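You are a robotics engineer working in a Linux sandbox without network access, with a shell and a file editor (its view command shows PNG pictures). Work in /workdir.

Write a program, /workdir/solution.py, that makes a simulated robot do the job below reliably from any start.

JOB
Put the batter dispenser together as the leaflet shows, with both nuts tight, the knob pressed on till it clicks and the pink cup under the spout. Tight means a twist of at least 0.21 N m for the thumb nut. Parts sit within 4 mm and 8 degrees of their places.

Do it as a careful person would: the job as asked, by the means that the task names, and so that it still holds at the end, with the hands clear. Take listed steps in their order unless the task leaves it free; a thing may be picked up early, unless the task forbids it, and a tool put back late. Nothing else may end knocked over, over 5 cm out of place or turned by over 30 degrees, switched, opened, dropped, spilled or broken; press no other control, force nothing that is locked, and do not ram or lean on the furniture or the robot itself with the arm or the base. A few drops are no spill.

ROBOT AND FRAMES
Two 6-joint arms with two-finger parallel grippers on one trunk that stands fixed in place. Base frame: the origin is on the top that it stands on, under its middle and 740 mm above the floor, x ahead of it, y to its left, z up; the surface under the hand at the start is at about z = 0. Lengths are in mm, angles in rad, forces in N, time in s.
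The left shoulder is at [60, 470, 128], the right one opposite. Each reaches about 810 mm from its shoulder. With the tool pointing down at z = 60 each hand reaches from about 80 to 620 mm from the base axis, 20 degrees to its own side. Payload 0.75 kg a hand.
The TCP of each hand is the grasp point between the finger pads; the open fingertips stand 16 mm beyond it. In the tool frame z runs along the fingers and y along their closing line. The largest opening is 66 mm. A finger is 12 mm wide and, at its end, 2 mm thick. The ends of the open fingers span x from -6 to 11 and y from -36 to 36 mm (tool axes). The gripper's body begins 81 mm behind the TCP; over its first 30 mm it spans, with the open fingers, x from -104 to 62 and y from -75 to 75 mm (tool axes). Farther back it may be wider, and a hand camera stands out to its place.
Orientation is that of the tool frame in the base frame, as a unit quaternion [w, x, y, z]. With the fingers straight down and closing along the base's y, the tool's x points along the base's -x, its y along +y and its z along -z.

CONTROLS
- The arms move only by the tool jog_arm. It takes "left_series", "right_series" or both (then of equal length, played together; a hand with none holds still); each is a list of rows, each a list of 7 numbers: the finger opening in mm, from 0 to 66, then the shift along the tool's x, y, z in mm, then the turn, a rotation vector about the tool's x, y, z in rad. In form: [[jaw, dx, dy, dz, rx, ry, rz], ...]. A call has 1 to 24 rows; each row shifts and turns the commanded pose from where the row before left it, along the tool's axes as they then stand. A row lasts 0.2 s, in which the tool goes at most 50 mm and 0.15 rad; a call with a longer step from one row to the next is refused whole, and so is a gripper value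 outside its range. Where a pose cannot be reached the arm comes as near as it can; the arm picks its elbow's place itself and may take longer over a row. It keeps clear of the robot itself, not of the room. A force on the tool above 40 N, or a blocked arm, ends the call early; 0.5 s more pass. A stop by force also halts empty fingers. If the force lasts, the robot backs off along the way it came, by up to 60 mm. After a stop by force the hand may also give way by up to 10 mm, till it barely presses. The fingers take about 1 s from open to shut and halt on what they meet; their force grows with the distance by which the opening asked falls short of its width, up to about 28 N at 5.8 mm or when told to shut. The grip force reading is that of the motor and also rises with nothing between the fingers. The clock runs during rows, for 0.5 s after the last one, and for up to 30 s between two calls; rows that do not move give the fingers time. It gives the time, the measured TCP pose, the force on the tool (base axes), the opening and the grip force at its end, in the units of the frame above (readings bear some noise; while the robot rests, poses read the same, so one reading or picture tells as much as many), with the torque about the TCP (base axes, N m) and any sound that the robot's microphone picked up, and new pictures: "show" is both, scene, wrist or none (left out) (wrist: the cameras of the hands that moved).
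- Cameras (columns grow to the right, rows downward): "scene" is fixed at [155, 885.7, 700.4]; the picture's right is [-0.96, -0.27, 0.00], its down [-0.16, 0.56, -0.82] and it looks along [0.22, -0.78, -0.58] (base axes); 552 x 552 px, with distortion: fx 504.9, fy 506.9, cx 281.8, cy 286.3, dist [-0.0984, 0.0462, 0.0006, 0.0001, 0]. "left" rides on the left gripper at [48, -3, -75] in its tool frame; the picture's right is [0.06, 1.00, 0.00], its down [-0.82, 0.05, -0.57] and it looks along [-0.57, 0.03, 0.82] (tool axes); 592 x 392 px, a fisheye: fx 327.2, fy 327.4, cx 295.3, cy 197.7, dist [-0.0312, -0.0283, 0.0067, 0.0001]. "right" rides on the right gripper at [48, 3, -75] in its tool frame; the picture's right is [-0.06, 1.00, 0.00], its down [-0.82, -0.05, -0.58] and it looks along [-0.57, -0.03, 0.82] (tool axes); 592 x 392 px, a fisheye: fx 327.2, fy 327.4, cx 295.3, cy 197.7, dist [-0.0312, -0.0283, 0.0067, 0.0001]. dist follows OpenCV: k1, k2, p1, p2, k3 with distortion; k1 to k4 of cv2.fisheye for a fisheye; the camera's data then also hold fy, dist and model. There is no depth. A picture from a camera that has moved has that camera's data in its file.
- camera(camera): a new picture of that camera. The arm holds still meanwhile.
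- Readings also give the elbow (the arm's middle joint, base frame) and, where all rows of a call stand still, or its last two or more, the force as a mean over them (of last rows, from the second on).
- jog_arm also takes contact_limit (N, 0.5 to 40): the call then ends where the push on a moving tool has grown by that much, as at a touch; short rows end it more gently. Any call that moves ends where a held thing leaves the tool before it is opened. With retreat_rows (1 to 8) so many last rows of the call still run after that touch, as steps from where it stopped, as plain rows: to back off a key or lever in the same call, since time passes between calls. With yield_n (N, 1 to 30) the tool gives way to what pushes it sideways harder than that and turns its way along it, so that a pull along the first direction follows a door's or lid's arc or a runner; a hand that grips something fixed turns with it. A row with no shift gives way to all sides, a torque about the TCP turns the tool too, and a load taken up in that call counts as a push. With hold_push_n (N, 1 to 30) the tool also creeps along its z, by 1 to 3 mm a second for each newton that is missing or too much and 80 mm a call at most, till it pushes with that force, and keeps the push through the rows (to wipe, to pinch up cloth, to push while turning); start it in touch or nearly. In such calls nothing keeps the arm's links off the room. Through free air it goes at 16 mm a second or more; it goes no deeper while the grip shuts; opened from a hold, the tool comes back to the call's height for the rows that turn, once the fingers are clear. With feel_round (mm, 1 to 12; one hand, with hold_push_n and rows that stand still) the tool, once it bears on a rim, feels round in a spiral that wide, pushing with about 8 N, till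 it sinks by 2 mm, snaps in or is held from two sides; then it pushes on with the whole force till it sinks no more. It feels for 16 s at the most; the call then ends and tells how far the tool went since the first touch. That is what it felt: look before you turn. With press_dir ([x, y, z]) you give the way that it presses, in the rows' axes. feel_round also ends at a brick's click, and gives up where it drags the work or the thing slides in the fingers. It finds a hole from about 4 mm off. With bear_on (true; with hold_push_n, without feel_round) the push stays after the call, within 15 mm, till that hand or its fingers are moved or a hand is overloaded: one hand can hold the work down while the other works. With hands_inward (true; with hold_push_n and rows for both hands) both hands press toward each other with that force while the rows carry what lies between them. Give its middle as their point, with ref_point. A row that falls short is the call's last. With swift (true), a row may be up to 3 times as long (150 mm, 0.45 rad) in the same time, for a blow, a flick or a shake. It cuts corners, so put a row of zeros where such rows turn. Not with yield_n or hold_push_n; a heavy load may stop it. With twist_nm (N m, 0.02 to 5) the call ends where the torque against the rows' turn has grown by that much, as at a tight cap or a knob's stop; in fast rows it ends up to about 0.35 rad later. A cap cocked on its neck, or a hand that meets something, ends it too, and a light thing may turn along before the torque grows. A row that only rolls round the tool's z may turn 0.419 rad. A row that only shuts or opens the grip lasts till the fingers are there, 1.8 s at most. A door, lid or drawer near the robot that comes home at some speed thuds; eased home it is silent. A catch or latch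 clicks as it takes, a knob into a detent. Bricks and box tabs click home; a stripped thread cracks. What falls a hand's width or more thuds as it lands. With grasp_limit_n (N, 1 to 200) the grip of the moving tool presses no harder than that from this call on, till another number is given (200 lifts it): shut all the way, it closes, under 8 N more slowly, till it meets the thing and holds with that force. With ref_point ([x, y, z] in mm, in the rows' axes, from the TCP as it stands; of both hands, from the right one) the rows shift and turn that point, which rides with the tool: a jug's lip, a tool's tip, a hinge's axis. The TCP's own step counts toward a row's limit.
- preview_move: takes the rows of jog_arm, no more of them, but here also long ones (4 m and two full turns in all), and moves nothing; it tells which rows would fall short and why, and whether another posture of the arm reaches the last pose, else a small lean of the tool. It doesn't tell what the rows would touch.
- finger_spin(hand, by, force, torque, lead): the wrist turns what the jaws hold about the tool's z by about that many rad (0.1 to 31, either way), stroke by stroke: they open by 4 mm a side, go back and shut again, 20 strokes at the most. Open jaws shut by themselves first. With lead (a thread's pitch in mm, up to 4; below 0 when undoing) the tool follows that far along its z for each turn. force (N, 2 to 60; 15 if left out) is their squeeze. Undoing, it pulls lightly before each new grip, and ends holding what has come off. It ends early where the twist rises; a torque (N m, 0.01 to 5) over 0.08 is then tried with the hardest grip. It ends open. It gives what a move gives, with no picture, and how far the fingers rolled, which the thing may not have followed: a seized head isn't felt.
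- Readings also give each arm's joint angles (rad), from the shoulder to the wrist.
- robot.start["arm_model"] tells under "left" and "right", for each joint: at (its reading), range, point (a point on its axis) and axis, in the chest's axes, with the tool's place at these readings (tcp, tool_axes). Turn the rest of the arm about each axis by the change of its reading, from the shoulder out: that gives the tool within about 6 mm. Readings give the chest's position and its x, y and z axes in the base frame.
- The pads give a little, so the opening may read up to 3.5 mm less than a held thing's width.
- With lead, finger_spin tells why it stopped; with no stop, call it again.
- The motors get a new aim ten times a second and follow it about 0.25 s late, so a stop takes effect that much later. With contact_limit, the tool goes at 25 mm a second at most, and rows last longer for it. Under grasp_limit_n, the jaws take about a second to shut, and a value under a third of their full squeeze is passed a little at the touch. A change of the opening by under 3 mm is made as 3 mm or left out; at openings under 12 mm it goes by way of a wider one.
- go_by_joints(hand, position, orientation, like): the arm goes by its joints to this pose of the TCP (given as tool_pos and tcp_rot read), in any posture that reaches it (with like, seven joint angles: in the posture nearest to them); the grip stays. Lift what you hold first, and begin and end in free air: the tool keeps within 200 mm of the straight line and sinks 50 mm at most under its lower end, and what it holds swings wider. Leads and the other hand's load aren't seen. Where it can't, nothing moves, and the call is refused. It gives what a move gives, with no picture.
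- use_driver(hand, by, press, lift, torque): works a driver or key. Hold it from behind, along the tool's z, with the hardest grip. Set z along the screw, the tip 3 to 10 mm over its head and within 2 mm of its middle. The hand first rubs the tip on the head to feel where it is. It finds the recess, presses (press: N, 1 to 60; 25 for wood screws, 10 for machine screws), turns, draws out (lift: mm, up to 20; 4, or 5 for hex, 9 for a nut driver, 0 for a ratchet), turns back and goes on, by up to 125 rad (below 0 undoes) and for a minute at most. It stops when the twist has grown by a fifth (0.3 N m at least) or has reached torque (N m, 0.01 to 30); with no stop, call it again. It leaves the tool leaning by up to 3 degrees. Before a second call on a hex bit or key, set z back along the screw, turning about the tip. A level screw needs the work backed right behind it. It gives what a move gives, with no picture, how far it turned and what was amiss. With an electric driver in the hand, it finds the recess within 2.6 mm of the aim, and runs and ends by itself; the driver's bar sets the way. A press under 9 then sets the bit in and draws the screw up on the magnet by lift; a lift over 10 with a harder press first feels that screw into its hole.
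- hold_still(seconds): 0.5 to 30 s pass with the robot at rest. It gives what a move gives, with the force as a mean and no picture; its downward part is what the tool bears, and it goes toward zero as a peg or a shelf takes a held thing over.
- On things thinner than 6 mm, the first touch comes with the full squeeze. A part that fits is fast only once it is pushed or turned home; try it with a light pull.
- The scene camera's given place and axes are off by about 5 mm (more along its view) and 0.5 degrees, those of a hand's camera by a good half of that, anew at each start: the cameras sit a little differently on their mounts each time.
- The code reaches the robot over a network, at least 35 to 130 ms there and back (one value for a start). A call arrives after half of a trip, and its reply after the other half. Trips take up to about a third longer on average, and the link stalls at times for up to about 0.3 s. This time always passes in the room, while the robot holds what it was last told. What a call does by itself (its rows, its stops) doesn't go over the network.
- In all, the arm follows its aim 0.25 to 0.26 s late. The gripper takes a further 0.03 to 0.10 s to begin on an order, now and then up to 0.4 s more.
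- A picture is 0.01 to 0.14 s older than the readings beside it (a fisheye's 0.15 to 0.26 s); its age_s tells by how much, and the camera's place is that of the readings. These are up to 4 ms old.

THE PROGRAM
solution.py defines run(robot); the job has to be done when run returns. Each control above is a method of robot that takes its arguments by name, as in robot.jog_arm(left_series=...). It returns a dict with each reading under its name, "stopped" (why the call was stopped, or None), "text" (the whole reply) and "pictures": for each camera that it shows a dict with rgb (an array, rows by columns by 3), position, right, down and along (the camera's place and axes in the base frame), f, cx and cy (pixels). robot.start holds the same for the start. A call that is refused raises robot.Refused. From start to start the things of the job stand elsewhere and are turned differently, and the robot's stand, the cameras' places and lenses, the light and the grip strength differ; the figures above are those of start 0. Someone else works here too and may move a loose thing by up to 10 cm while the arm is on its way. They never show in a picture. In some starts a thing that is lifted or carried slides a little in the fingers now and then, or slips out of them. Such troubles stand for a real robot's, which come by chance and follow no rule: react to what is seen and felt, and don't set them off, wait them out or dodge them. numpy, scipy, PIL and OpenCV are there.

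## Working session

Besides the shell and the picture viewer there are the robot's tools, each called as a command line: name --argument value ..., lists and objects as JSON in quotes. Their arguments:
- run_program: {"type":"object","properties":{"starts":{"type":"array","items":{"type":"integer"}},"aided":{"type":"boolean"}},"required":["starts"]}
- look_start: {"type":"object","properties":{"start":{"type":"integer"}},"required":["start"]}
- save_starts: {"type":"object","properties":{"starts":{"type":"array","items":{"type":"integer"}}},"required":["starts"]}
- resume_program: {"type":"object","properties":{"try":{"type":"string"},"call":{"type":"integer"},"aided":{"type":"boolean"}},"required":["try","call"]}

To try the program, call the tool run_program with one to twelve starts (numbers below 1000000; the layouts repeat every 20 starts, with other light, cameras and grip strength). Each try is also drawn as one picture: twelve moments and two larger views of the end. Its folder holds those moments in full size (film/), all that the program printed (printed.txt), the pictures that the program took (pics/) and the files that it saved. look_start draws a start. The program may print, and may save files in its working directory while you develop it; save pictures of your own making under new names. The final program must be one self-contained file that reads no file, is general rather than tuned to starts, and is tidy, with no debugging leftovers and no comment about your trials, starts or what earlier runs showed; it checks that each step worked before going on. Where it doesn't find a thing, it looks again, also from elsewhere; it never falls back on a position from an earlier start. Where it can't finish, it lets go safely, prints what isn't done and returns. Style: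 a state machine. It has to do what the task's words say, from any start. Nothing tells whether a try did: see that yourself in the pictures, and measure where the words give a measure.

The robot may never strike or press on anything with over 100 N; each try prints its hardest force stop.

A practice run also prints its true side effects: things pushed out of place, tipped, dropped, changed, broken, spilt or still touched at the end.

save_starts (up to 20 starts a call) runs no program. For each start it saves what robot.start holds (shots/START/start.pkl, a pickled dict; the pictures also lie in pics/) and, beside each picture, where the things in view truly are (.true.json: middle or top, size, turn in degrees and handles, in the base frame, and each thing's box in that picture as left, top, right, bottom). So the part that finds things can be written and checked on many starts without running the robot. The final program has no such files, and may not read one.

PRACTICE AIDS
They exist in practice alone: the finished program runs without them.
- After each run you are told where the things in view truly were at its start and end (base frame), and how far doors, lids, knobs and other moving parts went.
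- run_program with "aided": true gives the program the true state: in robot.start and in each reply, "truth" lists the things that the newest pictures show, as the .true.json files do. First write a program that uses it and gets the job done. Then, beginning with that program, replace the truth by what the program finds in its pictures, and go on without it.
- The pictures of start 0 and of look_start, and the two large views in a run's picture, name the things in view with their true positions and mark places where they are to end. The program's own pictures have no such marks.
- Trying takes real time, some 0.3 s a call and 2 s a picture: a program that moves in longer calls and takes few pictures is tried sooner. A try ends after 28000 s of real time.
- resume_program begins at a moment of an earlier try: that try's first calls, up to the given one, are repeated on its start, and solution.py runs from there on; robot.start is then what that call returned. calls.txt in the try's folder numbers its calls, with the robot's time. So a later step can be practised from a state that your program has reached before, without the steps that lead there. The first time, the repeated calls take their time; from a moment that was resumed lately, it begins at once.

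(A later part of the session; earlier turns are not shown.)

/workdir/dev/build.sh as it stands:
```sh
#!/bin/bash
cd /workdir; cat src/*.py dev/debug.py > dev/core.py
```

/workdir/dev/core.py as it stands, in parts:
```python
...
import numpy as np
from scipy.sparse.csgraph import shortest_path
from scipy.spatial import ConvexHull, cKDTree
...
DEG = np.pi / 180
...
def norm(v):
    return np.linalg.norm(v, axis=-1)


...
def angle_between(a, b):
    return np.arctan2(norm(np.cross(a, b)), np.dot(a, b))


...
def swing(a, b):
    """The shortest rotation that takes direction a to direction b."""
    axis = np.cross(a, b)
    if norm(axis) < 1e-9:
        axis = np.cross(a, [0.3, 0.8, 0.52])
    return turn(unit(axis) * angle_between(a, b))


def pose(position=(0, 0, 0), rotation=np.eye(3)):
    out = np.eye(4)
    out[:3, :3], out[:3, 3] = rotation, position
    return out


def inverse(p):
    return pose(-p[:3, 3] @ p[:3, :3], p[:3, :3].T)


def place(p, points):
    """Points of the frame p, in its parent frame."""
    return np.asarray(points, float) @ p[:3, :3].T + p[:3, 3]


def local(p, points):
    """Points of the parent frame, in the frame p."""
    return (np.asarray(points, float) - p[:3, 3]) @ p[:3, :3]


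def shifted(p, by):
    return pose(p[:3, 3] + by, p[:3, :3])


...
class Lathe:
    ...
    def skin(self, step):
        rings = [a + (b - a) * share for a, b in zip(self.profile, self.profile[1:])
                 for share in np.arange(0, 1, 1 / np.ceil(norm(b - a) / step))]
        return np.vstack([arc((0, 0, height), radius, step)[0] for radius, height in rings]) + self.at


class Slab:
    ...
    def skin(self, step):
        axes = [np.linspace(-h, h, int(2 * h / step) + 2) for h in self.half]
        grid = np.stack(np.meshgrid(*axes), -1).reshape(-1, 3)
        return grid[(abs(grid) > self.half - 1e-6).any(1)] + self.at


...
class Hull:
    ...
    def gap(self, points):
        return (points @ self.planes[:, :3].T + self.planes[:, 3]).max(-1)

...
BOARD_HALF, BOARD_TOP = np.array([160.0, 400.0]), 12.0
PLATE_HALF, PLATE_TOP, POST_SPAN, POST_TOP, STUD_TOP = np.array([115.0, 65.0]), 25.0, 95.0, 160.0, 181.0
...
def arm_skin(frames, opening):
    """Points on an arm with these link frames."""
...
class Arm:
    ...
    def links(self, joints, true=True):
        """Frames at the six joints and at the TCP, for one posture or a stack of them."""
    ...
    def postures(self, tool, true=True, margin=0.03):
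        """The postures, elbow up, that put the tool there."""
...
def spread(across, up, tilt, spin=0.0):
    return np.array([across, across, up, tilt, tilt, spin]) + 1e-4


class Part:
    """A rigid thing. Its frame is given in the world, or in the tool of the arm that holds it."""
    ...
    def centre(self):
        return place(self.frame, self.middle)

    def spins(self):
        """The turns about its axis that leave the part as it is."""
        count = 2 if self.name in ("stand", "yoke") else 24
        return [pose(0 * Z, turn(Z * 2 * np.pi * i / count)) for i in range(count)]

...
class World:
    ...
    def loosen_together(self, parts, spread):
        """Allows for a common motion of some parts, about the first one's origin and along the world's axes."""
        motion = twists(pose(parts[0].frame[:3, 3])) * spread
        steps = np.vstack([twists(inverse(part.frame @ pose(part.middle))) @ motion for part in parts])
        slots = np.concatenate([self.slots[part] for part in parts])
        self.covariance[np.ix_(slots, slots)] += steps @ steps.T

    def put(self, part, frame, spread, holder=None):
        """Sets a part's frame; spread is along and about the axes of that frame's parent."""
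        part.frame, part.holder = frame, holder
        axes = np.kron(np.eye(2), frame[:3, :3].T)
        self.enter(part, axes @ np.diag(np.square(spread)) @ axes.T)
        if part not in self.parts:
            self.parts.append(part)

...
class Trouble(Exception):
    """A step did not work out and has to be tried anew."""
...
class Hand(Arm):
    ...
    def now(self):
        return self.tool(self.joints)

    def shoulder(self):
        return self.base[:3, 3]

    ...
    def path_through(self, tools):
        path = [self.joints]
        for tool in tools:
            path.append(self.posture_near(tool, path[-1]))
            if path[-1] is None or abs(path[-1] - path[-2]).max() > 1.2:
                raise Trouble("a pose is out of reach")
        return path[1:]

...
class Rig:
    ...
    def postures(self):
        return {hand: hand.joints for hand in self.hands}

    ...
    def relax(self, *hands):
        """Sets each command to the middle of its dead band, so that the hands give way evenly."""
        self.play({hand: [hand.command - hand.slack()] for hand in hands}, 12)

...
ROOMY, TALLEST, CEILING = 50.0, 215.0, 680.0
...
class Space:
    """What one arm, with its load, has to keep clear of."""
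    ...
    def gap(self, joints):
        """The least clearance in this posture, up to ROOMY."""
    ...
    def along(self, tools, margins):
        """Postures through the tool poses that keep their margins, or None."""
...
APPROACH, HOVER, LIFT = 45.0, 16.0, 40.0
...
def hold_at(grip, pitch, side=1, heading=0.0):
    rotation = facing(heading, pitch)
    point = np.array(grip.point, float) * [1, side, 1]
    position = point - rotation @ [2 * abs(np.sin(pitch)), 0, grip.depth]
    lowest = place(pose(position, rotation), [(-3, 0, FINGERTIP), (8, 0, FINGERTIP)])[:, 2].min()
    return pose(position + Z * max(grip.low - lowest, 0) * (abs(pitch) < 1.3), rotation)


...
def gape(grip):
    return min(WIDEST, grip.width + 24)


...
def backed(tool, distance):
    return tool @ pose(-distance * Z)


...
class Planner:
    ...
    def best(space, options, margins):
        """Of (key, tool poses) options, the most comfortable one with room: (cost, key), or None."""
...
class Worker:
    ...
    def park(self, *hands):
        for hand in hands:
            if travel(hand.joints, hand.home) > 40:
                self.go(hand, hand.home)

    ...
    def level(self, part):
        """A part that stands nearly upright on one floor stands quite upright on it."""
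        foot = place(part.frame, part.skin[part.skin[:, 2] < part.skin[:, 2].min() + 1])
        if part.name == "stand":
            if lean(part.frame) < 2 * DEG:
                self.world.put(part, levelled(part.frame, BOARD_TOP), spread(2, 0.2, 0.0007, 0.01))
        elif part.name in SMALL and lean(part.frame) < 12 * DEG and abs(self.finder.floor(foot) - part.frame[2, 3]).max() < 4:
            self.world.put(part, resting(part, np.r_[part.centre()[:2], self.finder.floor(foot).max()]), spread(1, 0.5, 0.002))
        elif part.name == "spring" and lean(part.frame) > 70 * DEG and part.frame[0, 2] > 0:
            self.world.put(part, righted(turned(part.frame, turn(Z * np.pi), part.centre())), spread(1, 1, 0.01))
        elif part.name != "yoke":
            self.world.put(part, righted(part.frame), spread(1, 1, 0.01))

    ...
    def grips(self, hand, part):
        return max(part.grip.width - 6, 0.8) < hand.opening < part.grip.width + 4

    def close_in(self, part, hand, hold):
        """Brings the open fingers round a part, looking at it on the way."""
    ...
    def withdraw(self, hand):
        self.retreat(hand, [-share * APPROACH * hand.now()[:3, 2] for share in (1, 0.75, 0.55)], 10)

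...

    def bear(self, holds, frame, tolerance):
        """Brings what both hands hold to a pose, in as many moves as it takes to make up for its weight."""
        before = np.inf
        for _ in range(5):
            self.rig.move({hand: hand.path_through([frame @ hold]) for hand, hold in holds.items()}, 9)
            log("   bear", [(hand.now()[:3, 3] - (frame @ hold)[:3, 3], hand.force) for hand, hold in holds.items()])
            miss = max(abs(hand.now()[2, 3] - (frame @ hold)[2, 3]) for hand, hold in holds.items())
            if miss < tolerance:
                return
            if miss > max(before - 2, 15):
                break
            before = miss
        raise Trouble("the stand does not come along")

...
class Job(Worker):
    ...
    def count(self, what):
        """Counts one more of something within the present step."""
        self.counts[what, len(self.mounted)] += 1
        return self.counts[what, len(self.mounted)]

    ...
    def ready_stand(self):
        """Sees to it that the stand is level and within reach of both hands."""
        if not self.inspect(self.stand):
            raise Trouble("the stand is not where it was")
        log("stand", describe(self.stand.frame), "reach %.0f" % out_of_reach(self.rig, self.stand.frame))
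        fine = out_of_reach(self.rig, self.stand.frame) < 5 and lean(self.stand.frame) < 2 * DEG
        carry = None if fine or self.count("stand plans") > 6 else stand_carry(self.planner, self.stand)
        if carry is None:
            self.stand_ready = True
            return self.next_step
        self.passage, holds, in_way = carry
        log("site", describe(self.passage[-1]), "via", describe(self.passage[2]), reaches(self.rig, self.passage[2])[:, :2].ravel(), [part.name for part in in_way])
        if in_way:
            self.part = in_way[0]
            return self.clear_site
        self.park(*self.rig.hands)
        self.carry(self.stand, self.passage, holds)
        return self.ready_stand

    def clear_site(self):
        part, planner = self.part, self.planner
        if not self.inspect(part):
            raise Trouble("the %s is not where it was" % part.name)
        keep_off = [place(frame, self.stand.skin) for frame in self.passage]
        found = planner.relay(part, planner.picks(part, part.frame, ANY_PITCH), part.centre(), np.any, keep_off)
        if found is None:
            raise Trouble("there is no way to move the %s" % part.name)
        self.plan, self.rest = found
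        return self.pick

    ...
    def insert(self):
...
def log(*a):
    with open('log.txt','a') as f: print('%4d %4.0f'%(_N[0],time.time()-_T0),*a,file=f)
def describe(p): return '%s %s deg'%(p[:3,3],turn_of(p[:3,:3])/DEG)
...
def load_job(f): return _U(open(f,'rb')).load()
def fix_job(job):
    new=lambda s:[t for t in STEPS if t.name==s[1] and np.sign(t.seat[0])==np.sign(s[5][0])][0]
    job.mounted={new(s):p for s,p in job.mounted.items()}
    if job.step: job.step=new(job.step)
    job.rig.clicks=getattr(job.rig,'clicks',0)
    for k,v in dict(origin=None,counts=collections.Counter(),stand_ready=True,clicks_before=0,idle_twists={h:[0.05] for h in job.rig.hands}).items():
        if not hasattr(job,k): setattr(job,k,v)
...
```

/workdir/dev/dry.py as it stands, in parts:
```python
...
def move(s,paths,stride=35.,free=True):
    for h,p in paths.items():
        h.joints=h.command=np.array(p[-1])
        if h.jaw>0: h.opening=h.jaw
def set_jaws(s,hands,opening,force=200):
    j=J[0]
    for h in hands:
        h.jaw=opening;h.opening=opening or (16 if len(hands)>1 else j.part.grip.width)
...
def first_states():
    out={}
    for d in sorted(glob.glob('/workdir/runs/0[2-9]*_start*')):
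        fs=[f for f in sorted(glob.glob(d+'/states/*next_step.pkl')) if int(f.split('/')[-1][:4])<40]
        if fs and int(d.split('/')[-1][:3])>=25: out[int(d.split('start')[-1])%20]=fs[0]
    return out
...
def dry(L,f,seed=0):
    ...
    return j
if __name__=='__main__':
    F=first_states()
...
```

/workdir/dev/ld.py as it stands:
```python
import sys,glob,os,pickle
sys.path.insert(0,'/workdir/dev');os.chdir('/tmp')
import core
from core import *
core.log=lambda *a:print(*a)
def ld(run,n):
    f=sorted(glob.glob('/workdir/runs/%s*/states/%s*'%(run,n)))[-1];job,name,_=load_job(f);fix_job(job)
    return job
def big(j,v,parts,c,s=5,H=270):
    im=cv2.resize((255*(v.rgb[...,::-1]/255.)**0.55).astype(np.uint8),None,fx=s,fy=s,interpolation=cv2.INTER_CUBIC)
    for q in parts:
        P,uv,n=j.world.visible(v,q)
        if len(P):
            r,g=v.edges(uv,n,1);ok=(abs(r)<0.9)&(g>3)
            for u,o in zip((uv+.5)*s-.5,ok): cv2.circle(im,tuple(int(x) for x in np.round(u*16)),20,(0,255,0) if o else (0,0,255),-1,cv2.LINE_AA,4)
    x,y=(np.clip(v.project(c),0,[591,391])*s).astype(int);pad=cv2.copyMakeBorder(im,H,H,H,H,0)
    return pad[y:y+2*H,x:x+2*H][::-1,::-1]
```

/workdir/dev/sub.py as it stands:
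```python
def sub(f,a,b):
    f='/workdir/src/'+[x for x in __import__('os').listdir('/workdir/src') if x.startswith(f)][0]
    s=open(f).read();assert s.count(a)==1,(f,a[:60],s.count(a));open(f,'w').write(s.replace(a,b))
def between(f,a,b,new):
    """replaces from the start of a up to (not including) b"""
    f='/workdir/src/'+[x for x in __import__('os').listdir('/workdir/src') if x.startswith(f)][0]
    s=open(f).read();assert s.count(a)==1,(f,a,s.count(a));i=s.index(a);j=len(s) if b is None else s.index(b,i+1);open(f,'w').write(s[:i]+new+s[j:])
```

```bash
cd /workdir; cat > src/82_stand.py <<'E'
# -------------------------------------------------------------------------- the stand
# A nut is spun with the fingers straight down, and both hands have to reach the middle. A stand that is
# too far off for that, or not level, is slid to a better site by its posts: it is too heavy to be carried.
# The functions here take one pose of the stand or a stack of them.

NUT_REACH, MIDDLE_REACH, TAKE_UP = 505.0, np.array([600.0, 575.0]), 14.0
FEET = np.array([(x, y, 0) for x in (-100, 100) for y in (-50, 50)])
SMALL = ("cup", "nut", "knob", "spring", "lid")
LATTICE, LATTICE_STEP = np.array(list(itertools.product(range(-24, 13), range(-14, 15), range(-13, 14)))), np.array([15, 15, 10 * DEG])


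def place_each(frames, points):
    return np.asarray(points, float) @ frames[..., :3, :3].swapaxes(-1, -2) + frames[..., None, :3, 3]


def levelled(frame):
    return pose(np.r_[frame[:2, 3], BOARD_TOP], swing(frame[:3, 2], Z) @ frame[:3, :3])


def reaches(rig, frames):
    """How far the two posts and the middle lie from each shoulder."""
    spots = place_each(frames, [POST_SPAN * X, -POST_SPAN * X, 0 * X])
    return np.array([norm((spots - hand.shoulder())[..., :2]).T for hand in rig.hands])


def out_of_reach(rig, frames):
    """By how much the work on the stand lies too far from the shoulders."""
    far = reaches(rig, frames)
    return np.maximum(far[:, :2].min(0).max(0) - NUT_REACH, (far[:, 2].T - MIDDLE_REACH).max(-1))


def insets(board, frames):
    """How far each foot is from the board's edge, below zero beside the board."""
    return (BOARD_HALF - abs(local(board.frame, place_each(frames, FEET))[..., :2])).min(-1)


def plate_gaps(frames, part):
    """How far the plate lies from what stands up of a part, seen from above."""
    cloud = place(part.frame, part.skin)
    cloud = cloud[(cloud[:, 2] < 120) & (cloud[:, 2] > (BOARD_TOP + 4 if part.name == "board" else -20))]
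    cloud = np.unique((cloud / 6).round() * [6, 6, 0], axis=0)
    return np.hstack([norm((abs(place_each(np.linalg.inv(some), cloud)[..., :2]) - PLATE_HALF).clip(0)).min(-1)
                      for some in np.array_split(frames, 1 + len(frames) // 500)])


def slides(planner, stand, first):
    """Ways over a lattice from a pose to good sites, the left hand at the first post: (cost, poses, small parts in the way) each."""
    frames = np.tile(levelled(first), (len(LATTICE), 1, 1))
    frames[:, :3, :3] = Rotation.from_rotvec((LATTICE * LATTICE_STEP)[:, 2:] * Z).as_matrix() @ frames[0, :3, :3]
    frames[:, :2, 3] += (LATTICE * LATTICE_STEP)[:, :2]
    far, feet, here = reaches(planner.rig, frames), insets(planner.board, frames), norm(LATTICE) == 0
    far, off = np.maximum(far[0, 0], far[1, 1]), feet < 4
    keep = (far < max(far[here][0], 620) + 15) & (off <= off[here]).all(1) & (frames[:, 0, 3] > 170)
    cells, frames, far, feet, off, start = LATTICE[keep], frames[keep], far[keep], feet[keep], off[keep], here[keep].argmax()
    gaps = {part: plate_gaps(frames, part) for part in planner.world.parts if part is not stand}
    met = {part: gap < min(gap[start] - 1, 13) for part, gap in gaps.items()}
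    small = sum(hit for part, hit in met.items() if part.name in SMALL)
    blocked = np.any([hit for part, hit in met.items() if part.name not in SMALL], 0)
    room = np.min([np.where(met[part], ROOMY, gap) for part, gap in gaps.items() if part is not planner.board], 0)
    toll = (1 + 8 * small + (far - 560).clip(0) / 40 + (30 - room).clip(0) / 10) * (1 + 5 * (off & (feet > -20)).any(1))
    pairs = cKDTree(cells).query_pairs(1.8, output_type="ndarray")
    a, b = np.vstack([pairs, pairs[:, ::-1]]).T
    a, b = np.array([a, b])[:, ~blocked[b] & (off[b] <= off[a]).all(1)]
    lengths = norm((cells[a] - cells[b]) * [0.075, 0.075, 0.12]) * (toll[a] + toll[b]) / 2
    costs, before = shortest_path(csr_matrix((lengths, (a, b)), (len(cells),) * 2), indices=start, return_predecessors=True)
    reach = out_of_reach(planner.rig, frames)
    costs += small + (45 - room).clip(0) / 15 + (reach + 30).clip(0) / 30 + (18 - feet.min(1)).clip(0) / 10
    costs[off.any(1) | (reach > -5)] = np.inf
    for _ in range(20):
        chain = [costs.argmin()]
        if np.isfinite(costs[chain[0]]):
            while chain[0] != start:
                chain.insert(0, before[chain[0]])
            yield costs[chain[-1]], frames[chain], [part for part, hit in met.items() if hit[chain].any()]
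            costs[norm(cells - cells[chain[-1]]) < 2.1] = np.inf


def stand_passage(planner, stand):
    """The best way for the stand, or else a part of one, that has a hold on a post for each hand: (poses, holds, parts in the way), or None."""
    hands, grip = planner.rig.hands, stand.grip
    spaces = [planner.space(hand, gape(grip), [stand], True) for hand in hands]
    holds = [hold_at(grip, pitch * DEG, 1, heading * DEG) for pitch in grip.pitches for heading in range(45, 316, 15)]
    ways = sorted((way for spin in stand.spins() for way in slides(planner, stand, stand.frame @ spin)), key=lambda way: way[0])
    for share, (_, frames, in_way) in itertools.product((1, 0.6), ways):
        frames, choice = frames[:int(share * len(frames)) + 1], []
        for space, end in zip(spaces, stand.spins()):
            tools = [(end @ hold, list(frames @ end @ hold)) for hold in holds]
            choice.append(planner.best(space, [(hold, [backed(way[0], APPROACH)] + way + [backed(way[-1], APPROACH)]) for hold, way in tools], 10))
        if all(choice) and hands_apart(planner, frames, [hold for _, hold in choice]):
            flip = inverse(frames[0]) @ levelled(stand.frame)
            return frames @ flip, {hand: flip @ hold for hand, (_, hold) in zip(hands, choice)}, in_way
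    return None


def hands_apart(planner, frames, both):
    for frame in frames[::-3]:
        left, right = [min(hand.postures(frame @ hold), key=discomfort) for hand, hold in zip(planner.rig.hands, both)]
        if Space(planner.rig.left, planner.board, [arm_skin(planner.rig.right.links(right), 40)], 40).gap(left) < 20:
            return False
    return True


E
cat > /tmp/e.py <<'E'
exec(open('/workdir/dev/sub.py').read())
sub('10','from scipy.sparse.csgraph','from scipy.sparse import csr_matrix\nfrom scipy.sparse.csgraph')
sub('86','levelled(part.frame, BOARD_TOP)','levelled(part.frame)')
between('86','    def bear(self',None,'''    def slide(self, stand, frames, holds):
        """Slides the stand through its poses, a post in each hand and most of its weight borne; it is levelled at the board's edge."""
        rig, last = self.rig, stand.frame
        for hand, hold in holds.items():
            self.close_in(stand, hand, hold)
        rig.set_jaws(rig.hands, 0)
        if not all(self.grips(hand, stand) for hand in rig.hands):
            raise Trouble("the fingers missed the posts")
        holds = {hand: inverse(stand.frame) @ hand.now() for hand in rig.hands}
        unloaded, tilt = {hand: hand.drift.copy() for hand in rig.hands}, inverse(frames[0]) @ last
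        self.world.loosen_together([self.board], spread(3, 0, 0, 0.008))
        try:
            rig.move({hand: hand.path_through([shifted(hand.now(), TAKE_UP * Z)]) for hand in rig.hands}, 9)
            for stage in np.array_split(frames[1:], len(frames) // 2):
                poses = stage @ (tilt if insets(self.board, stage).min(1).max() < -20 else np.eye(4))
                rig.move({hand: hand.path_through(poses @ inverse(last) @ hand.now()) for hand in rig.hands}, 9)
                last = poses[-1]
                misses = np.array([(hand.now() - last @ hold)[:3, 3] for hand, hold in holds.items()])
                log("   slide", describe(last), "inset %.0f" % insets(self.board, last).min(), misses.ravel(), [hand.force for hand in rig.hands])
                self.world.put(stand, shifted(last, misses.mean(0) * [1, 1, 0]), spread(4, 1, 0.005, 0.03))
                if norm(misses[:, :2]).max() > 18 or (insets(self.board, last).min() > 4 and misses[:, 2].min() < -6):
                    raise Trouble("the stand does not come along")
            rig.move({hand: hand.path_through([shifted(hand.now(), -max(miss[2], 0) * Z)]) for hand, miss in zip(holds, misses)}, 6)
        finally:
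            for hand in rig.hands:
                hand.drift = unloaded[hand]
            rig.relax(*rig.hands)
        log("   carried", [((hand.now() - last @ hold)[:3, 3], hand.force, hand.opening) for hand, hold in holds.items()])
        rig.set_jaws(rig.hands, gape(stand.grip))
        for hand in rig.hands:
            self.withdraw(hand)


''')
between('90','        carry = None if fine','    def clear_site','''        passage = None if fine or self.count("stand plans") > 9 else stand_passage(self.planner, self.stand)
        if passage is None:
            self.stand_ready = True
            return self.next_step
        self.passage, holds, in_way = passage
        log("site", describe(self.passage[-1]), len(self.passage), [part.name for part in in_way])
        if in_way:
            self.part = in_way[0]
            return self.clear_site
        self.park(*self.rig.hands)
        self.slide(self.stand, self.passage, holds)
        return self.ready_stand

''')
sub('90','keep_off = [place(frame, self.stand.skin) for frame in self.passage]','keep_off = list(place_each(self.passage, self.stand.skin[::3]))')
E
python3 /tmp/e.py; dev/build.sh; cat > /tmp/a.py <<'E'
exec(open('/workdir/dev/dry.py').read().split("if __name__")[0])
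F=first_states()
for L in [int(x) for x in sys.argv[1].split(',')]:
    j,name,_=load_job(F[L]);fix_job(j);t=time.time()
    for p in j.stock+[j.board]:
        q=Part(p.name);p.grip,p.solids,p.skin=q.grip,q.solids,q.skin
    r=stand_passage(j.planner,j.stand)
    if r is None: print(L,'none',time.time()-t);continue
    fr,holds,w=r
    print(L,'%.0fs'%(time.time()-t),[p.name for p in w],[round(angle_between(h[:3,2],-Z)/DEG) for k,h in holds.items()],' '.join('(%.0f %.0f %.0f|%.0f)'%(f[0,3],f[1,3],np.arctan2(f[1,0],f[0,0])/DEG,max(norm(((f@h)[:3,3]-k.shoulder())[:2]) for k,h in holds.items())) for f in fr))
    im=np.full((900,1000,3),255,np.uint8);uv=lambda P:np.c_[500-P[:,1],800-P[:,0]].astype(np.int32)
    for p in j.world.parts:
        for u in uv(place(p.frame,p.skin)): cv2.circle(im,tuple(map(int,u)),1,(0,0,255) if p in w else (200,200,200) if p is j.board else (0,0,0),-1)
    for f in fr: cv2.polylines(im,[uv(place(f,[(115,65,0),(115,-65,0),(-115,-65,0),(-115,65,0)]))],True,(255,0,0) if f is not fr[-1] else (0,160,0))
    cv2.putText(im,str(L),(100,200),0,2,(0,0,0),3);cv2.imwrite('/tmp/p%d.png'%L,cv2.resize(im[100:750,50:950],None,fx=.5,fy=.5,interpolation=cv2.INTER_AREA))
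E
export OMP_NUM_THREADS=1; python3 /tmp/a.py 1,8,13,3,12 & python3 /tmp/a.py 2,9,7,4,19; wait
```

```text
2 1s ['cup'] [25, 25] (287 103 -1|592) (272 103 -1|589) (272 88 9|559) (257 88 19|540) (242 88 29|524) (257 88 39|516) (272 88 39|519) (287 88 49|515) (302 88 49|520) (317 88 49|526) (317 73 59|508) (332 58 59|501) (332 43 59|487) (317 28 59|476)
9 1s [] [25, 25] (273 -101 6|593) (273 -101 -4|577) (273 -101 -14|562) (258 -86 -24|530) (273 -71 -34|506) (258 -56 -44|478) (258 -41 -54|457) (258 -41 -64|453) (258 -56 -74|467) (273 -71 -84|489)
7 1s [] [25, 25] (241 17 11|516) (241 17 21|500) (241 17 31|484) (256 17 41|475) (256 17 51|459) (256 17 61|444) (256 17 71|433) (271 17 81|442) (286 17 81|449)
4 1s ['cup', 'knob'] [25, 25] (462 36 88|575) (447 21 98|566) (447 6 98|556) (447 -9 98|545) (432 -9 98|534) (417 -9 98|524) (402 -9 98|513) (387 -9 98|503) (372 -9 98|493)
19 none 5.207943916320801
1 none 6.296367645263672
8 1s ['cup', 'knob'] [45, 35] (496 7 6|700) (481 7 16|676) (466 7 16|665) (451 7 26|639) (451 7 36|623) (451 7 46|607) (466 7 56|601) (466 7 66|585) (451 7 76|558) (436 -8 66|572) (421 -23 66|572) (406 -38 66|573) (391 -23 76|537) (376 -8 86|503) (361 -8 86|493)
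13 1s ['nut'] [35, 25] (462 -128 4|679) (462 -113 -6|651) (462 -98 -16|625) (447 -83 -26|594) (447 -68 -36|581) (447 -68 -46|569) (447 -68 -56|568) (432 -68 -56|559) (417 -68 -56|551) (402 -53 -66|531) (387 -53 -76|527) (387 -38 -76|515) (372 -23 -76|494)
3 1s [] [25, 35] (384 63 162|654) (369 48 152|617) (354 48 142|591) (339 48 142|582) (324 48 132|557) (309 33 122|520) (309 33 112|505) (294 33 102|484) (294 33 92|474) (294 33 82|466)
12 1s [] [55, 25] (506 -13 3|724) (491 -13 13|700) (476 -13 23|675) (461 -13 33|648) (446 2 43|610) (431 17 53|572) (416 17 53|561) (401 17 53|550) (386 17 63|523) (371 17 73|497) (356 2 83|485)
```

```bash
cd /workdir; python3 -c "
import cv2,numpy as np
I=[cv2.imread('/tmp/p%d.png'%L) for L in (2,9,7,4,8,13,3,12)]
cv2.imwrite('view/a.jpg',np.vstack([np.hstack(I[:4]),np.hstack(I[4:])]))"
cat > /tmp/b.py <<'E'
exec(open('/workdir/dev/dry.py').read().split("if __name__")[0])
F=first_states()
for L in (1,19):
  j,name,_=load_job(F[L]);fix_job(j);P=j.planner;stand=j.stand;grip=stand.grip
  print([(p.name,p.centre().round()[:2].tolist()) for p in j.stock])
  hands=j.rig.hands
  spaces=[P.space(hand,gape(grip),[stand],True) for hand in hands]
  holds=[(pitch,heading,hold_at(grip,pitch*DEG,1,heading*DEG)) for pitch in grip.pitches for heading in range(0,360,15)]
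  for s in stand.spins():
    for c,fr,w in itertools.islice(slides(P,stand,stand.frame@s),1):
      print(L,c,[p.name for p in w],' '.join('(%.0f %.0f %.0f)'%(f[0,3],f[1,3],np.arctan2(f[1,0],f[0,0])/DEG) for f in fr))
      for sp,end in zip(spaces,stand.spins()):
        print([sum(sp.along([f@end@h],10) is not None for _,_,h in holds) for f in fr],[(a,b) for a,b,h in holds if sp.along([f@end@h for f in fr],10)])
E
export OMP_NUM_THREADS=1; python3 /tmp/b.py
```

```text
[('stand', [521.0, -97.0]), ('leaflet', [683.0, 230.0]), ('lid', [253.0, -132.0]), ('yoke', [348.0, 214.0]), ('funnel', [484.0, -363.0]), ('cup', [241.0, -313.0]), ('knob', [304.0, 105.0]), ('rod', [464.0, -256.0]), ('nut', [428.0, 8.0]), ('nut', [160.0, -16.0]), ('spring', [336.0, -92.0])]
1 30.22149008393682 ['nut', 'spring'] (515 -97 -2) (500 -97 8) (500 -112 18) (485 -127 28) (470 -127 38) (455 -127 38) (440 -142 48) (425 -142 48) (410 -127 58) (410 -112 68) (425 -97 78) (425 -82 88) (425 -67 98) (425 -52 108) (410 -37 118) (395 -37 118) (380 -37 118) (365 -37 118)
[0, 1, 2, 5, 12, 14, 18, 20, 34, 47, 53, 61, 65, 74, 76, 77, 76, 78] []
[70, 71, 62, 55, 58, 61, 63, 72, 68, 66, 55, 49, 46, 49, 57, 58, 62, 64] [(25, 150)]
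1 18.90558140752507 ['nut', 'spring'] (515 -97 178) (515 -112 168) (530 -127 158) (530 -127 148) (530 -127 138) (530 -127 128) (515 -112 118) (500 -97 118) (485 -82 118) (470 -67 118) (455 -67 118) (440 -52 108) (425 -37 118) (410 -37 118) (395 -37 118) (380 -37 118) (365 -37 118)
[31, 28, 27, 30, 30, 33, 40, 49, 55, 62, 66, 68, 76, 76, 77, 76, 78] [(35, 150), (45, 150), (45, 165), (55, 135)]
[30, 40, 41, 42, 47, 40, 28, 32, 35, 36, 40, 46, 54, 57, 58, 62, 64] [(35, 15), (35, 30), (45, 15), (45, 30), (55, 15)]
[('stand', [532.0, -44.0]), ('leaflet', [683.0, 333.0]), ('lid', [230.0, -301.0]), ('yoke', [349.0, 316.0]), ('funnel', [431.0, -330.0]), ('cup', [230.0, -172.0]), ('knob', [365.0, 223.0]), ('rod', [468.0, -155.0]), ('nut', [496.0, 248.0]), ('nut', [253.0, 118.0]), ('spring', [394.0, -250.0])]
19 4.777258654832706 [] (527 -43 171) (527 -43 161) (527 -43 151) (527 -43 141) (527 -28 131) (512 -13 121) (497 2 121) (482 17 111) (467 17 111) (452 2 101) (437 2 101) (422 2 101) (407 2 101) (392 2 91) (377 2 81) (362 2 81)
[48, 54, 55, 56, 60, 64, 75, 76, 77, 77, 77, 78, 78, 79, 76, 77] [(25, 135), (25, 150), (25, 165), (25, 180), (35, 135), (35, 150), (35, 165), (35, 180), (45, 135), (45, 150), (45, 165), (45, 180)]
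[18, 21, 26, 23, 20, 14, 10, 16, 20, 25, 36, 40, 48, 54, 66, 69] []
19 6.507231153387769 [] (527 -43 -9) (512 -28 -9) (497 -13 -9) (482 2 -9) (467 17 1) (452 17 1) (437 17 1) (422 17 1) (407 32 11) (392 32 21) (377 32 31) (377 32 41) (362 32 51) (347 17 61)
[3, 7, 11, 16, 24, 31, 34, 42, 55, 61, 75, 75, 76, 79] []
[47, 53, 57, 58, 58, 63, 67, 73, 69, 74, 75, 73, 75, 76] [(25, 180), (25, 195), (25, 210), (25, 225), (25, 240), (25, 255), (25, 270), (25, 285), (35, 180), (35, 195), (35, 210), (35, 225), (35, 240), (35, 255), (35, 270), (35, 285), (45, 225), (45, 240), (45, 255), (45, 270), (55, 165), (65, 165), (75, 165), (75, 195), (75, 225), (75, 240)]
```

View /workdir/view/a.jpg

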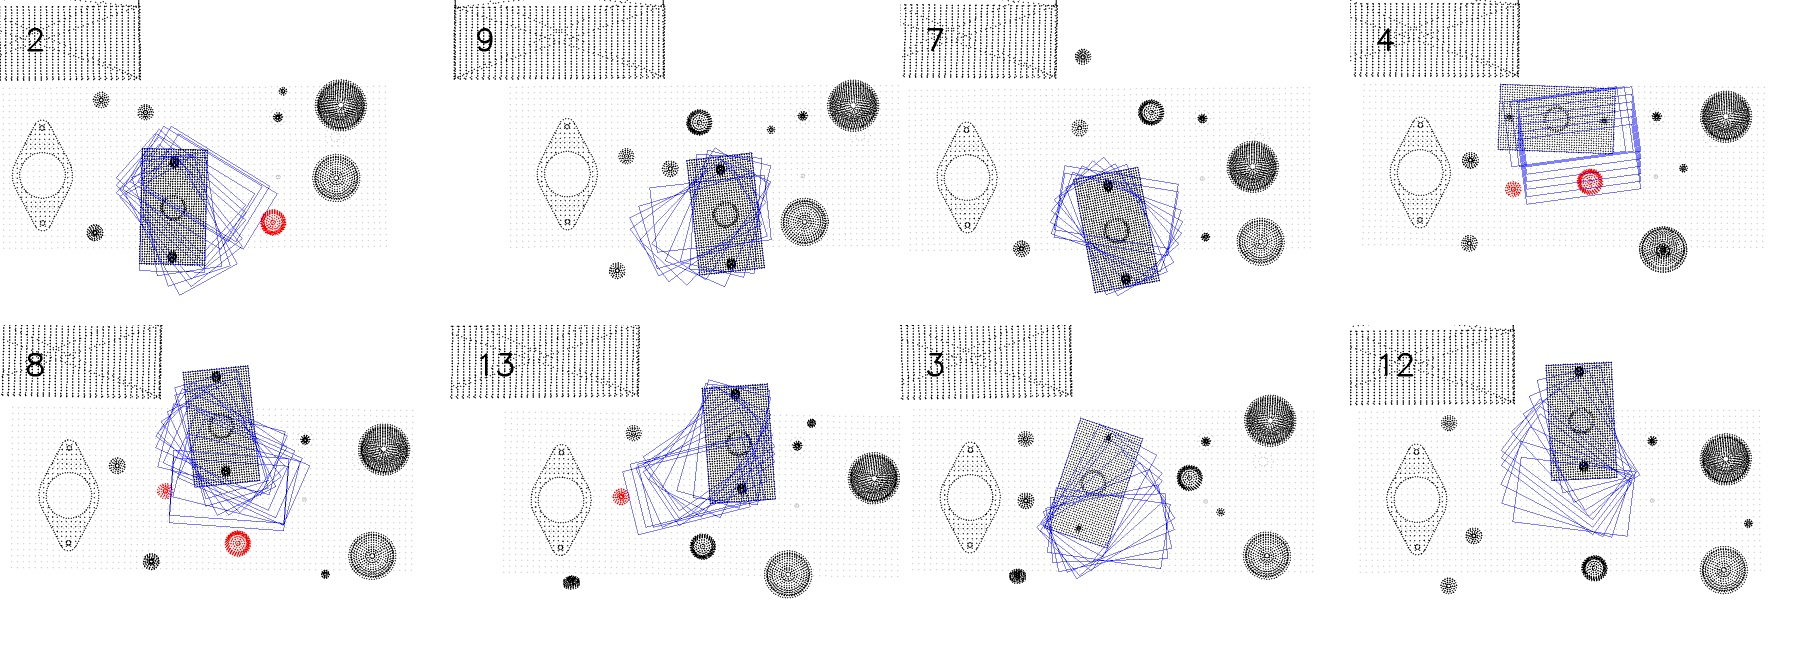

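```bash
cd /workdir; wc -l src/*.py dev/*.py; cat src/82_stand.py; cat /tmp/a.py; cat /tmp/b.py
```

```text
   115 src/10_geometry.py
   183 src/20_shapes.py
   129 src/30_parts.py
    89 src/40_arm.py
   167 src/50_view.py
   205 src/60_world.py
   207 src/70_hand.py
   122 src/75_space.py
   164 src/78_finder.py
   184 src/80_plans.py
   102 src/82_stand.py
   259 src/86_skills.py
   477 src/90_job.py
    10 dev/col.py
  2508 dev/core.py
    31 dev/cover.py
     6 dev/dbg.py
   105 dev/debug.py
    32 dev/dimfit.py
    34 dev/dimopt.py
     8 dev/dims.py
    50 dev/dims2.py
    67 dev/dry.py
    25 dev/fnd.py
    25 dev/ident.py
    35 dev/kin.py
    17 dev/ld.py
    66 dev/lib0.py
    13 dev/montage.py
    20 dev/off.py
    15 dev/rp.py
    50 dev/sim.py
    18 dev/sm.py
     4 dev/stub.py
     7 dev/sub.py
     7 dev/sup.py
    10 dev/t1.py
    15 dev/t2.py
    47 dev/t3.py
    22 dev/t4.py
    11 dev/t5.py
    20 dev/t6.py
    14 dev/t7.py
    10 dev/t8.py
    21 dev/t9.py
    34 dev/test_cup_yoke.py
     8 dev/tr.py
    16 dev/trc.py
   164 dev/vis.py
  5948 total
# -------------------------------------------------------------------------- the stand
# A nut is spun with the fingers straight down, and both hands have to reach the middle. A stand that is
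# too far off for that, or not level, is slid to a better site by its posts: it is too heavy to be carried.
# The functions here take one pose of the stand or a stack of them.

NUT_REACH, MIDDLE_REACH, TAKE_UP = 505.0, np.array([600.0, 575.0]), 14.0
FEET = np.array([(x, y, 0) for x in (-100, 100) for y in (-50, 50)])
SMALL = ("cup", "nut", "knob", "spring", "lid")
LATTICE, LATTICE_STEP = np.array(list(itertools.product(range(-24, 13), range(-14, 15), range(-13, 14)))), np.array([15, 15, 10 * DEG])


def place_each(frames, points):
    return np.asarray(points, float) @ frames[..., :3, :3].swapaxes(-1, -2) + frames[..., None, :3, 3]


def levelled(frame):
    return pose(np.r_[frame[:2, 3], BOARD_TOP], swing(frame[:3, 2], Z) @ frame[:3, :3])


def reaches(rig, frames):
    """How far the two posts and the middle lie from each shoulder."""
    spots = place_each(frames, [POST_SPAN * X, -POST_SPAN * X, 0 * X])
    return np.array([norm((spots - hand.shoulder())[..., :2]).T for hand in rig.hands])


def out_of_reach(rig, frames):
    """By how much the work on the stand lies too far from the shoulders."""
    far = reaches(rig, frames)
    return np.maximum(far[:, :2].min(0).max(0) - NUT_REACH, (far[:, 2].T - MIDDLE_REACH).max(-1))


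def insets(board, frames):
    """How far each foot is from the board's edge, below zero beside the board."""
    return (BOARD_HALF - abs(local(board.frame, place_each(frames, FEET))[..., :2])).min(-1)


def plate_gaps(frames, part):
    """How far the plate lies from what stands up of a part, seen from above."""
    cloud = place(part.frame, part.skin)
    cloud = cloud[(cloud[:, 2] < 120) & (cloud[:, 2] > (BOARD_TOP + 4 if part.name == "board" else -20))]
    cloud = np.unique((cloud / 6).round() * [6, 6, 0], axis=0)
    return np.hstack([norm((abs(place_each(np.linalg.inv(some), cloud)[..., :2]) - PLATE_HALF).clip(0)).min(-1)
                      for some in np.array_split(frames, 1 + len(frames) // 500)])


def slides(planner, stand, first):
    """Ways over a lattice from a pose to good sites, the left hand at the first post: (cost, poses, small parts in the way) each."""
    frames = np.tile(levelled(first), (len(LATTICE), 1, 1))
    frames[:, :3, :3] = Rotation.from_rotvec((LATTICE * LATTICE_STEP)[:, 2:] * Z).as_matrix() @ frames[0, :3, :3]
    frames[:, :2, 3] += (LATTICE * LATTICE_STEP)[:, :2]
    far, feet, here = reaches(planner.rig, frames), insets(planner.board, frames), norm(LATTICE) == 0
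    far, off = np.maximum(far[0, 0], far[1, 1]), feet < 4
    keep = (far < max(far[here][0], 620) + 15) & (off <= off[here]).all(1) & (frames[:, 0, 3] > 170)
    cells, frames, far, feet, off, start = LATTICE[keep], frames[keep], far[keep], feet[keep], off[keep], here[keep].argmax()
    gaps = {part: plate_gaps(frames, part) for part in planner.world.parts if part is not stand}
    met = {part: gap < min(gap[start] - 1, 13) for part, gap in gaps.items()}
    small = sum(hit for part, hit in met.items() if part.name in SMALL)
    blocked = np.any([hit for part, hit in met.items() if part.name not in SMALL], 0)
    room = np.min([np.where(met[part], ROOMY, gap) for part, gap in gaps.items() if part is not planner.board], 0)
    toll = (1 + 8 * small + (far - 560).clip(0) / 40 + (30 - room).clip(0) / 10) * (1 + 5 * (off & (feet > -20)).any(1))
    pairs = cKDTree(cells).query_pairs(1.8, output_type="ndarray")
    a, b = np.vstack([pairs, pairs[:, ::-1]]).T
    a, b = np.array([a, b])[:, ~blocked[b] & (off[b] <= off[a]).all(1)]
    lengths = norm((cells[a] - cells[b]) * [0.075, 0.075, 0.12]) * (toll[a] + toll[b]) / 2
    costs, before = shortest_path(csr_matrix((lengths, (a, b)), (len(cells),) * 2), indices=start, return_predecessors=True)
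    reach = out_of_reach(planner.rig, frames)
    costs += small + (45 - room).clip(0) / 15 + (reach + 30).clip(0) / 30 + (18 - feet.min(1)).clip(0) / 10
    costs[off.any(1) | (reach > -5)] = np.inf
    for _ in range(20):
        chain = [costs.argmin()]
        if np.isfinite(costs[chain[0]]):
            while chain[0] != start:
                chain.insert(0, before[chain[0]])
            yield costs[chain[-1]], frames[chain], [part for part, hit in met.items() if hit[chain].any()]
            costs[norm(cells - cells[chain[-1]]) < 2.1] = np.inf


def stand_passage(planner, stand):
    """The best way for the stand, or else a part of one, that has a hold on a post for each hand: (poses, holds, parts in the way), or None."""
    hands, grip = planner.rig.hands, stand.grip
    spaces = [planner.space(hand, gape(grip), [stand], True) for hand in hands]
    holds = [hold_at(grip, pitch * DEG, 1, heading * DEG) for pitch in grip.pitches for heading in range(45, 316, 15)]
    ways = sorted((way for spin in stand.spins() for way in slides(planner, stand, stand.frame @ spin)), key=lambda way: way[0])
    for share, (_, frames, in_way) in itertools.product((1, 0.6), ways):
        frames, choice = frames[:int(share * len(frames)) + 1], []
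        for space, end in zip(spaces, stand.spins()):
            tools = [(end @ hold, list(frames @ end @ hold)) for hold in holds]
            choice.append(planner.best(space, [(hold, [backed(way[0], APPROACH)] + way + [backed(way[-1], APPROACH)]) for hold, way in tools], 10))
        if all(choice) and hands_apart(planner, frames, [hold for _, hold in choice]):
            flip = inverse(frames[0]) @ levelled(stand.frame)
            return frames @ flip, {hand: flip @ hold for hand, (_, hold) in zip(hands, choice)}, in_way
    return None


def hands_apart(planner, frames, both):
    for frame in frames[::-3]:
        left, right = [min(hand.postures(frame @ hold), key=discomfort) for hand, hold in zip(planner.rig.hands, both)]
        if Space(planner.rig.left, planner.board, [arm_skin(planner.rig.right.links(right), 40)], 40).gap(left) < 20:
            return False
    return True


exec(open('/workdir/dev/dry.py').read().split("if __name__")[0])
F=first_states()
for L in [int(x) for x in sys.argv[1].split(',')]:
    j,name,_=load_job(F[L]);fix_job(j);t=time.time()
    for p in j.stock+[j.board]:
        q=Part(p.name);p.grip,p.solids,p.skin=q.grip,q.solids,q.skin
    r=stand_passage(j.planner,j.stand)
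    if r is None: print(L,'none',time.time()-t);continue
    fr,holds,w=r
    print(L,'%.0fs'%(time.time()-t),[p.name for p in w],[round(angle_between(h[:3,2],-Z)/DEG) for k,h in holds.items()],' '.join('(%.0f %.0f %.0f|%.0f)'%(f[0,3],f[1,3],np.arctan2(f[1,0],f[0,0])/DEG,max(norm(((f@h)[:3,3]-k.shoulder())[:2]) for k,h in holds.items())) for f in fr))
    im=np.full((900,1000,3),255,np.uint8);uv=lambda P:np.c_[500-P[:,1],800-P[:,0]].astype(np.int32)
    for p in j.world.parts:
        for u in uv(place(p.frame,p.skin)): cv2.circle(im,tuple(map(int,u)),1,(0,0,255) if p in w else (200,200,200) if p is j.board else (0,0,0),-1)
    for f in fr: cv2.polylines(im,[uv(place(f,[(115,65,0),(115,-65,0),(-115,-65,0),(-115,65,0)]))],True,(255,0,0) if f is not fr[-1] else (0,160,0))
    cv2.putText(im,str(L),(100,200),0,2,(0,0,0),3);cv2.imwrite('/tmp/p%d.png'%L,cv2.resize(im[100:750,50:950],None,fx=.5,fy=.5,interpolation=cv2.INTER_AREA))
exec(open('/workdir/dev/dry.py').read().split("if __name__")[0])
F=first_states()
for L in (1,19):
  j,name,_=load_job(F[L]);fix_job(j);P=j.planner;stand=j.stand;grip=stand.grip
  print([(p.name,p.centre().round()[:2].tolist()) for p in j.stock])
  hands=j.rig.hands
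  spaces=[P.space(hand,gape(grip),[stand],True) for hand in hands]
  holds=[(pitch,heading,hold_at(grip,pitch*DEG,1,heading*DEG)) for pitch in grip.pitches for heading in range(0,360,15)]
  for s in stand.spins():
    for c,fr,w in itertools.islice(slides(P,stand,stand.frame@s),1):
      print(L,c,[p.name for p in w],' '.join('(%.0f %.0f %.0f)'%(f[0,3],f[1,3],np.arctan2(f[1,0],f[0,0])/DEG) for f in fr))
      for sp,end in zip(spaces,stand.spins()):
        print([sum(sp.along([f@end@h],10) is not None for _,_,h in holds) for f in fr],[(a,b) for a,b,h in holds if sp.along([f@end@h for f in fr],10)])
```

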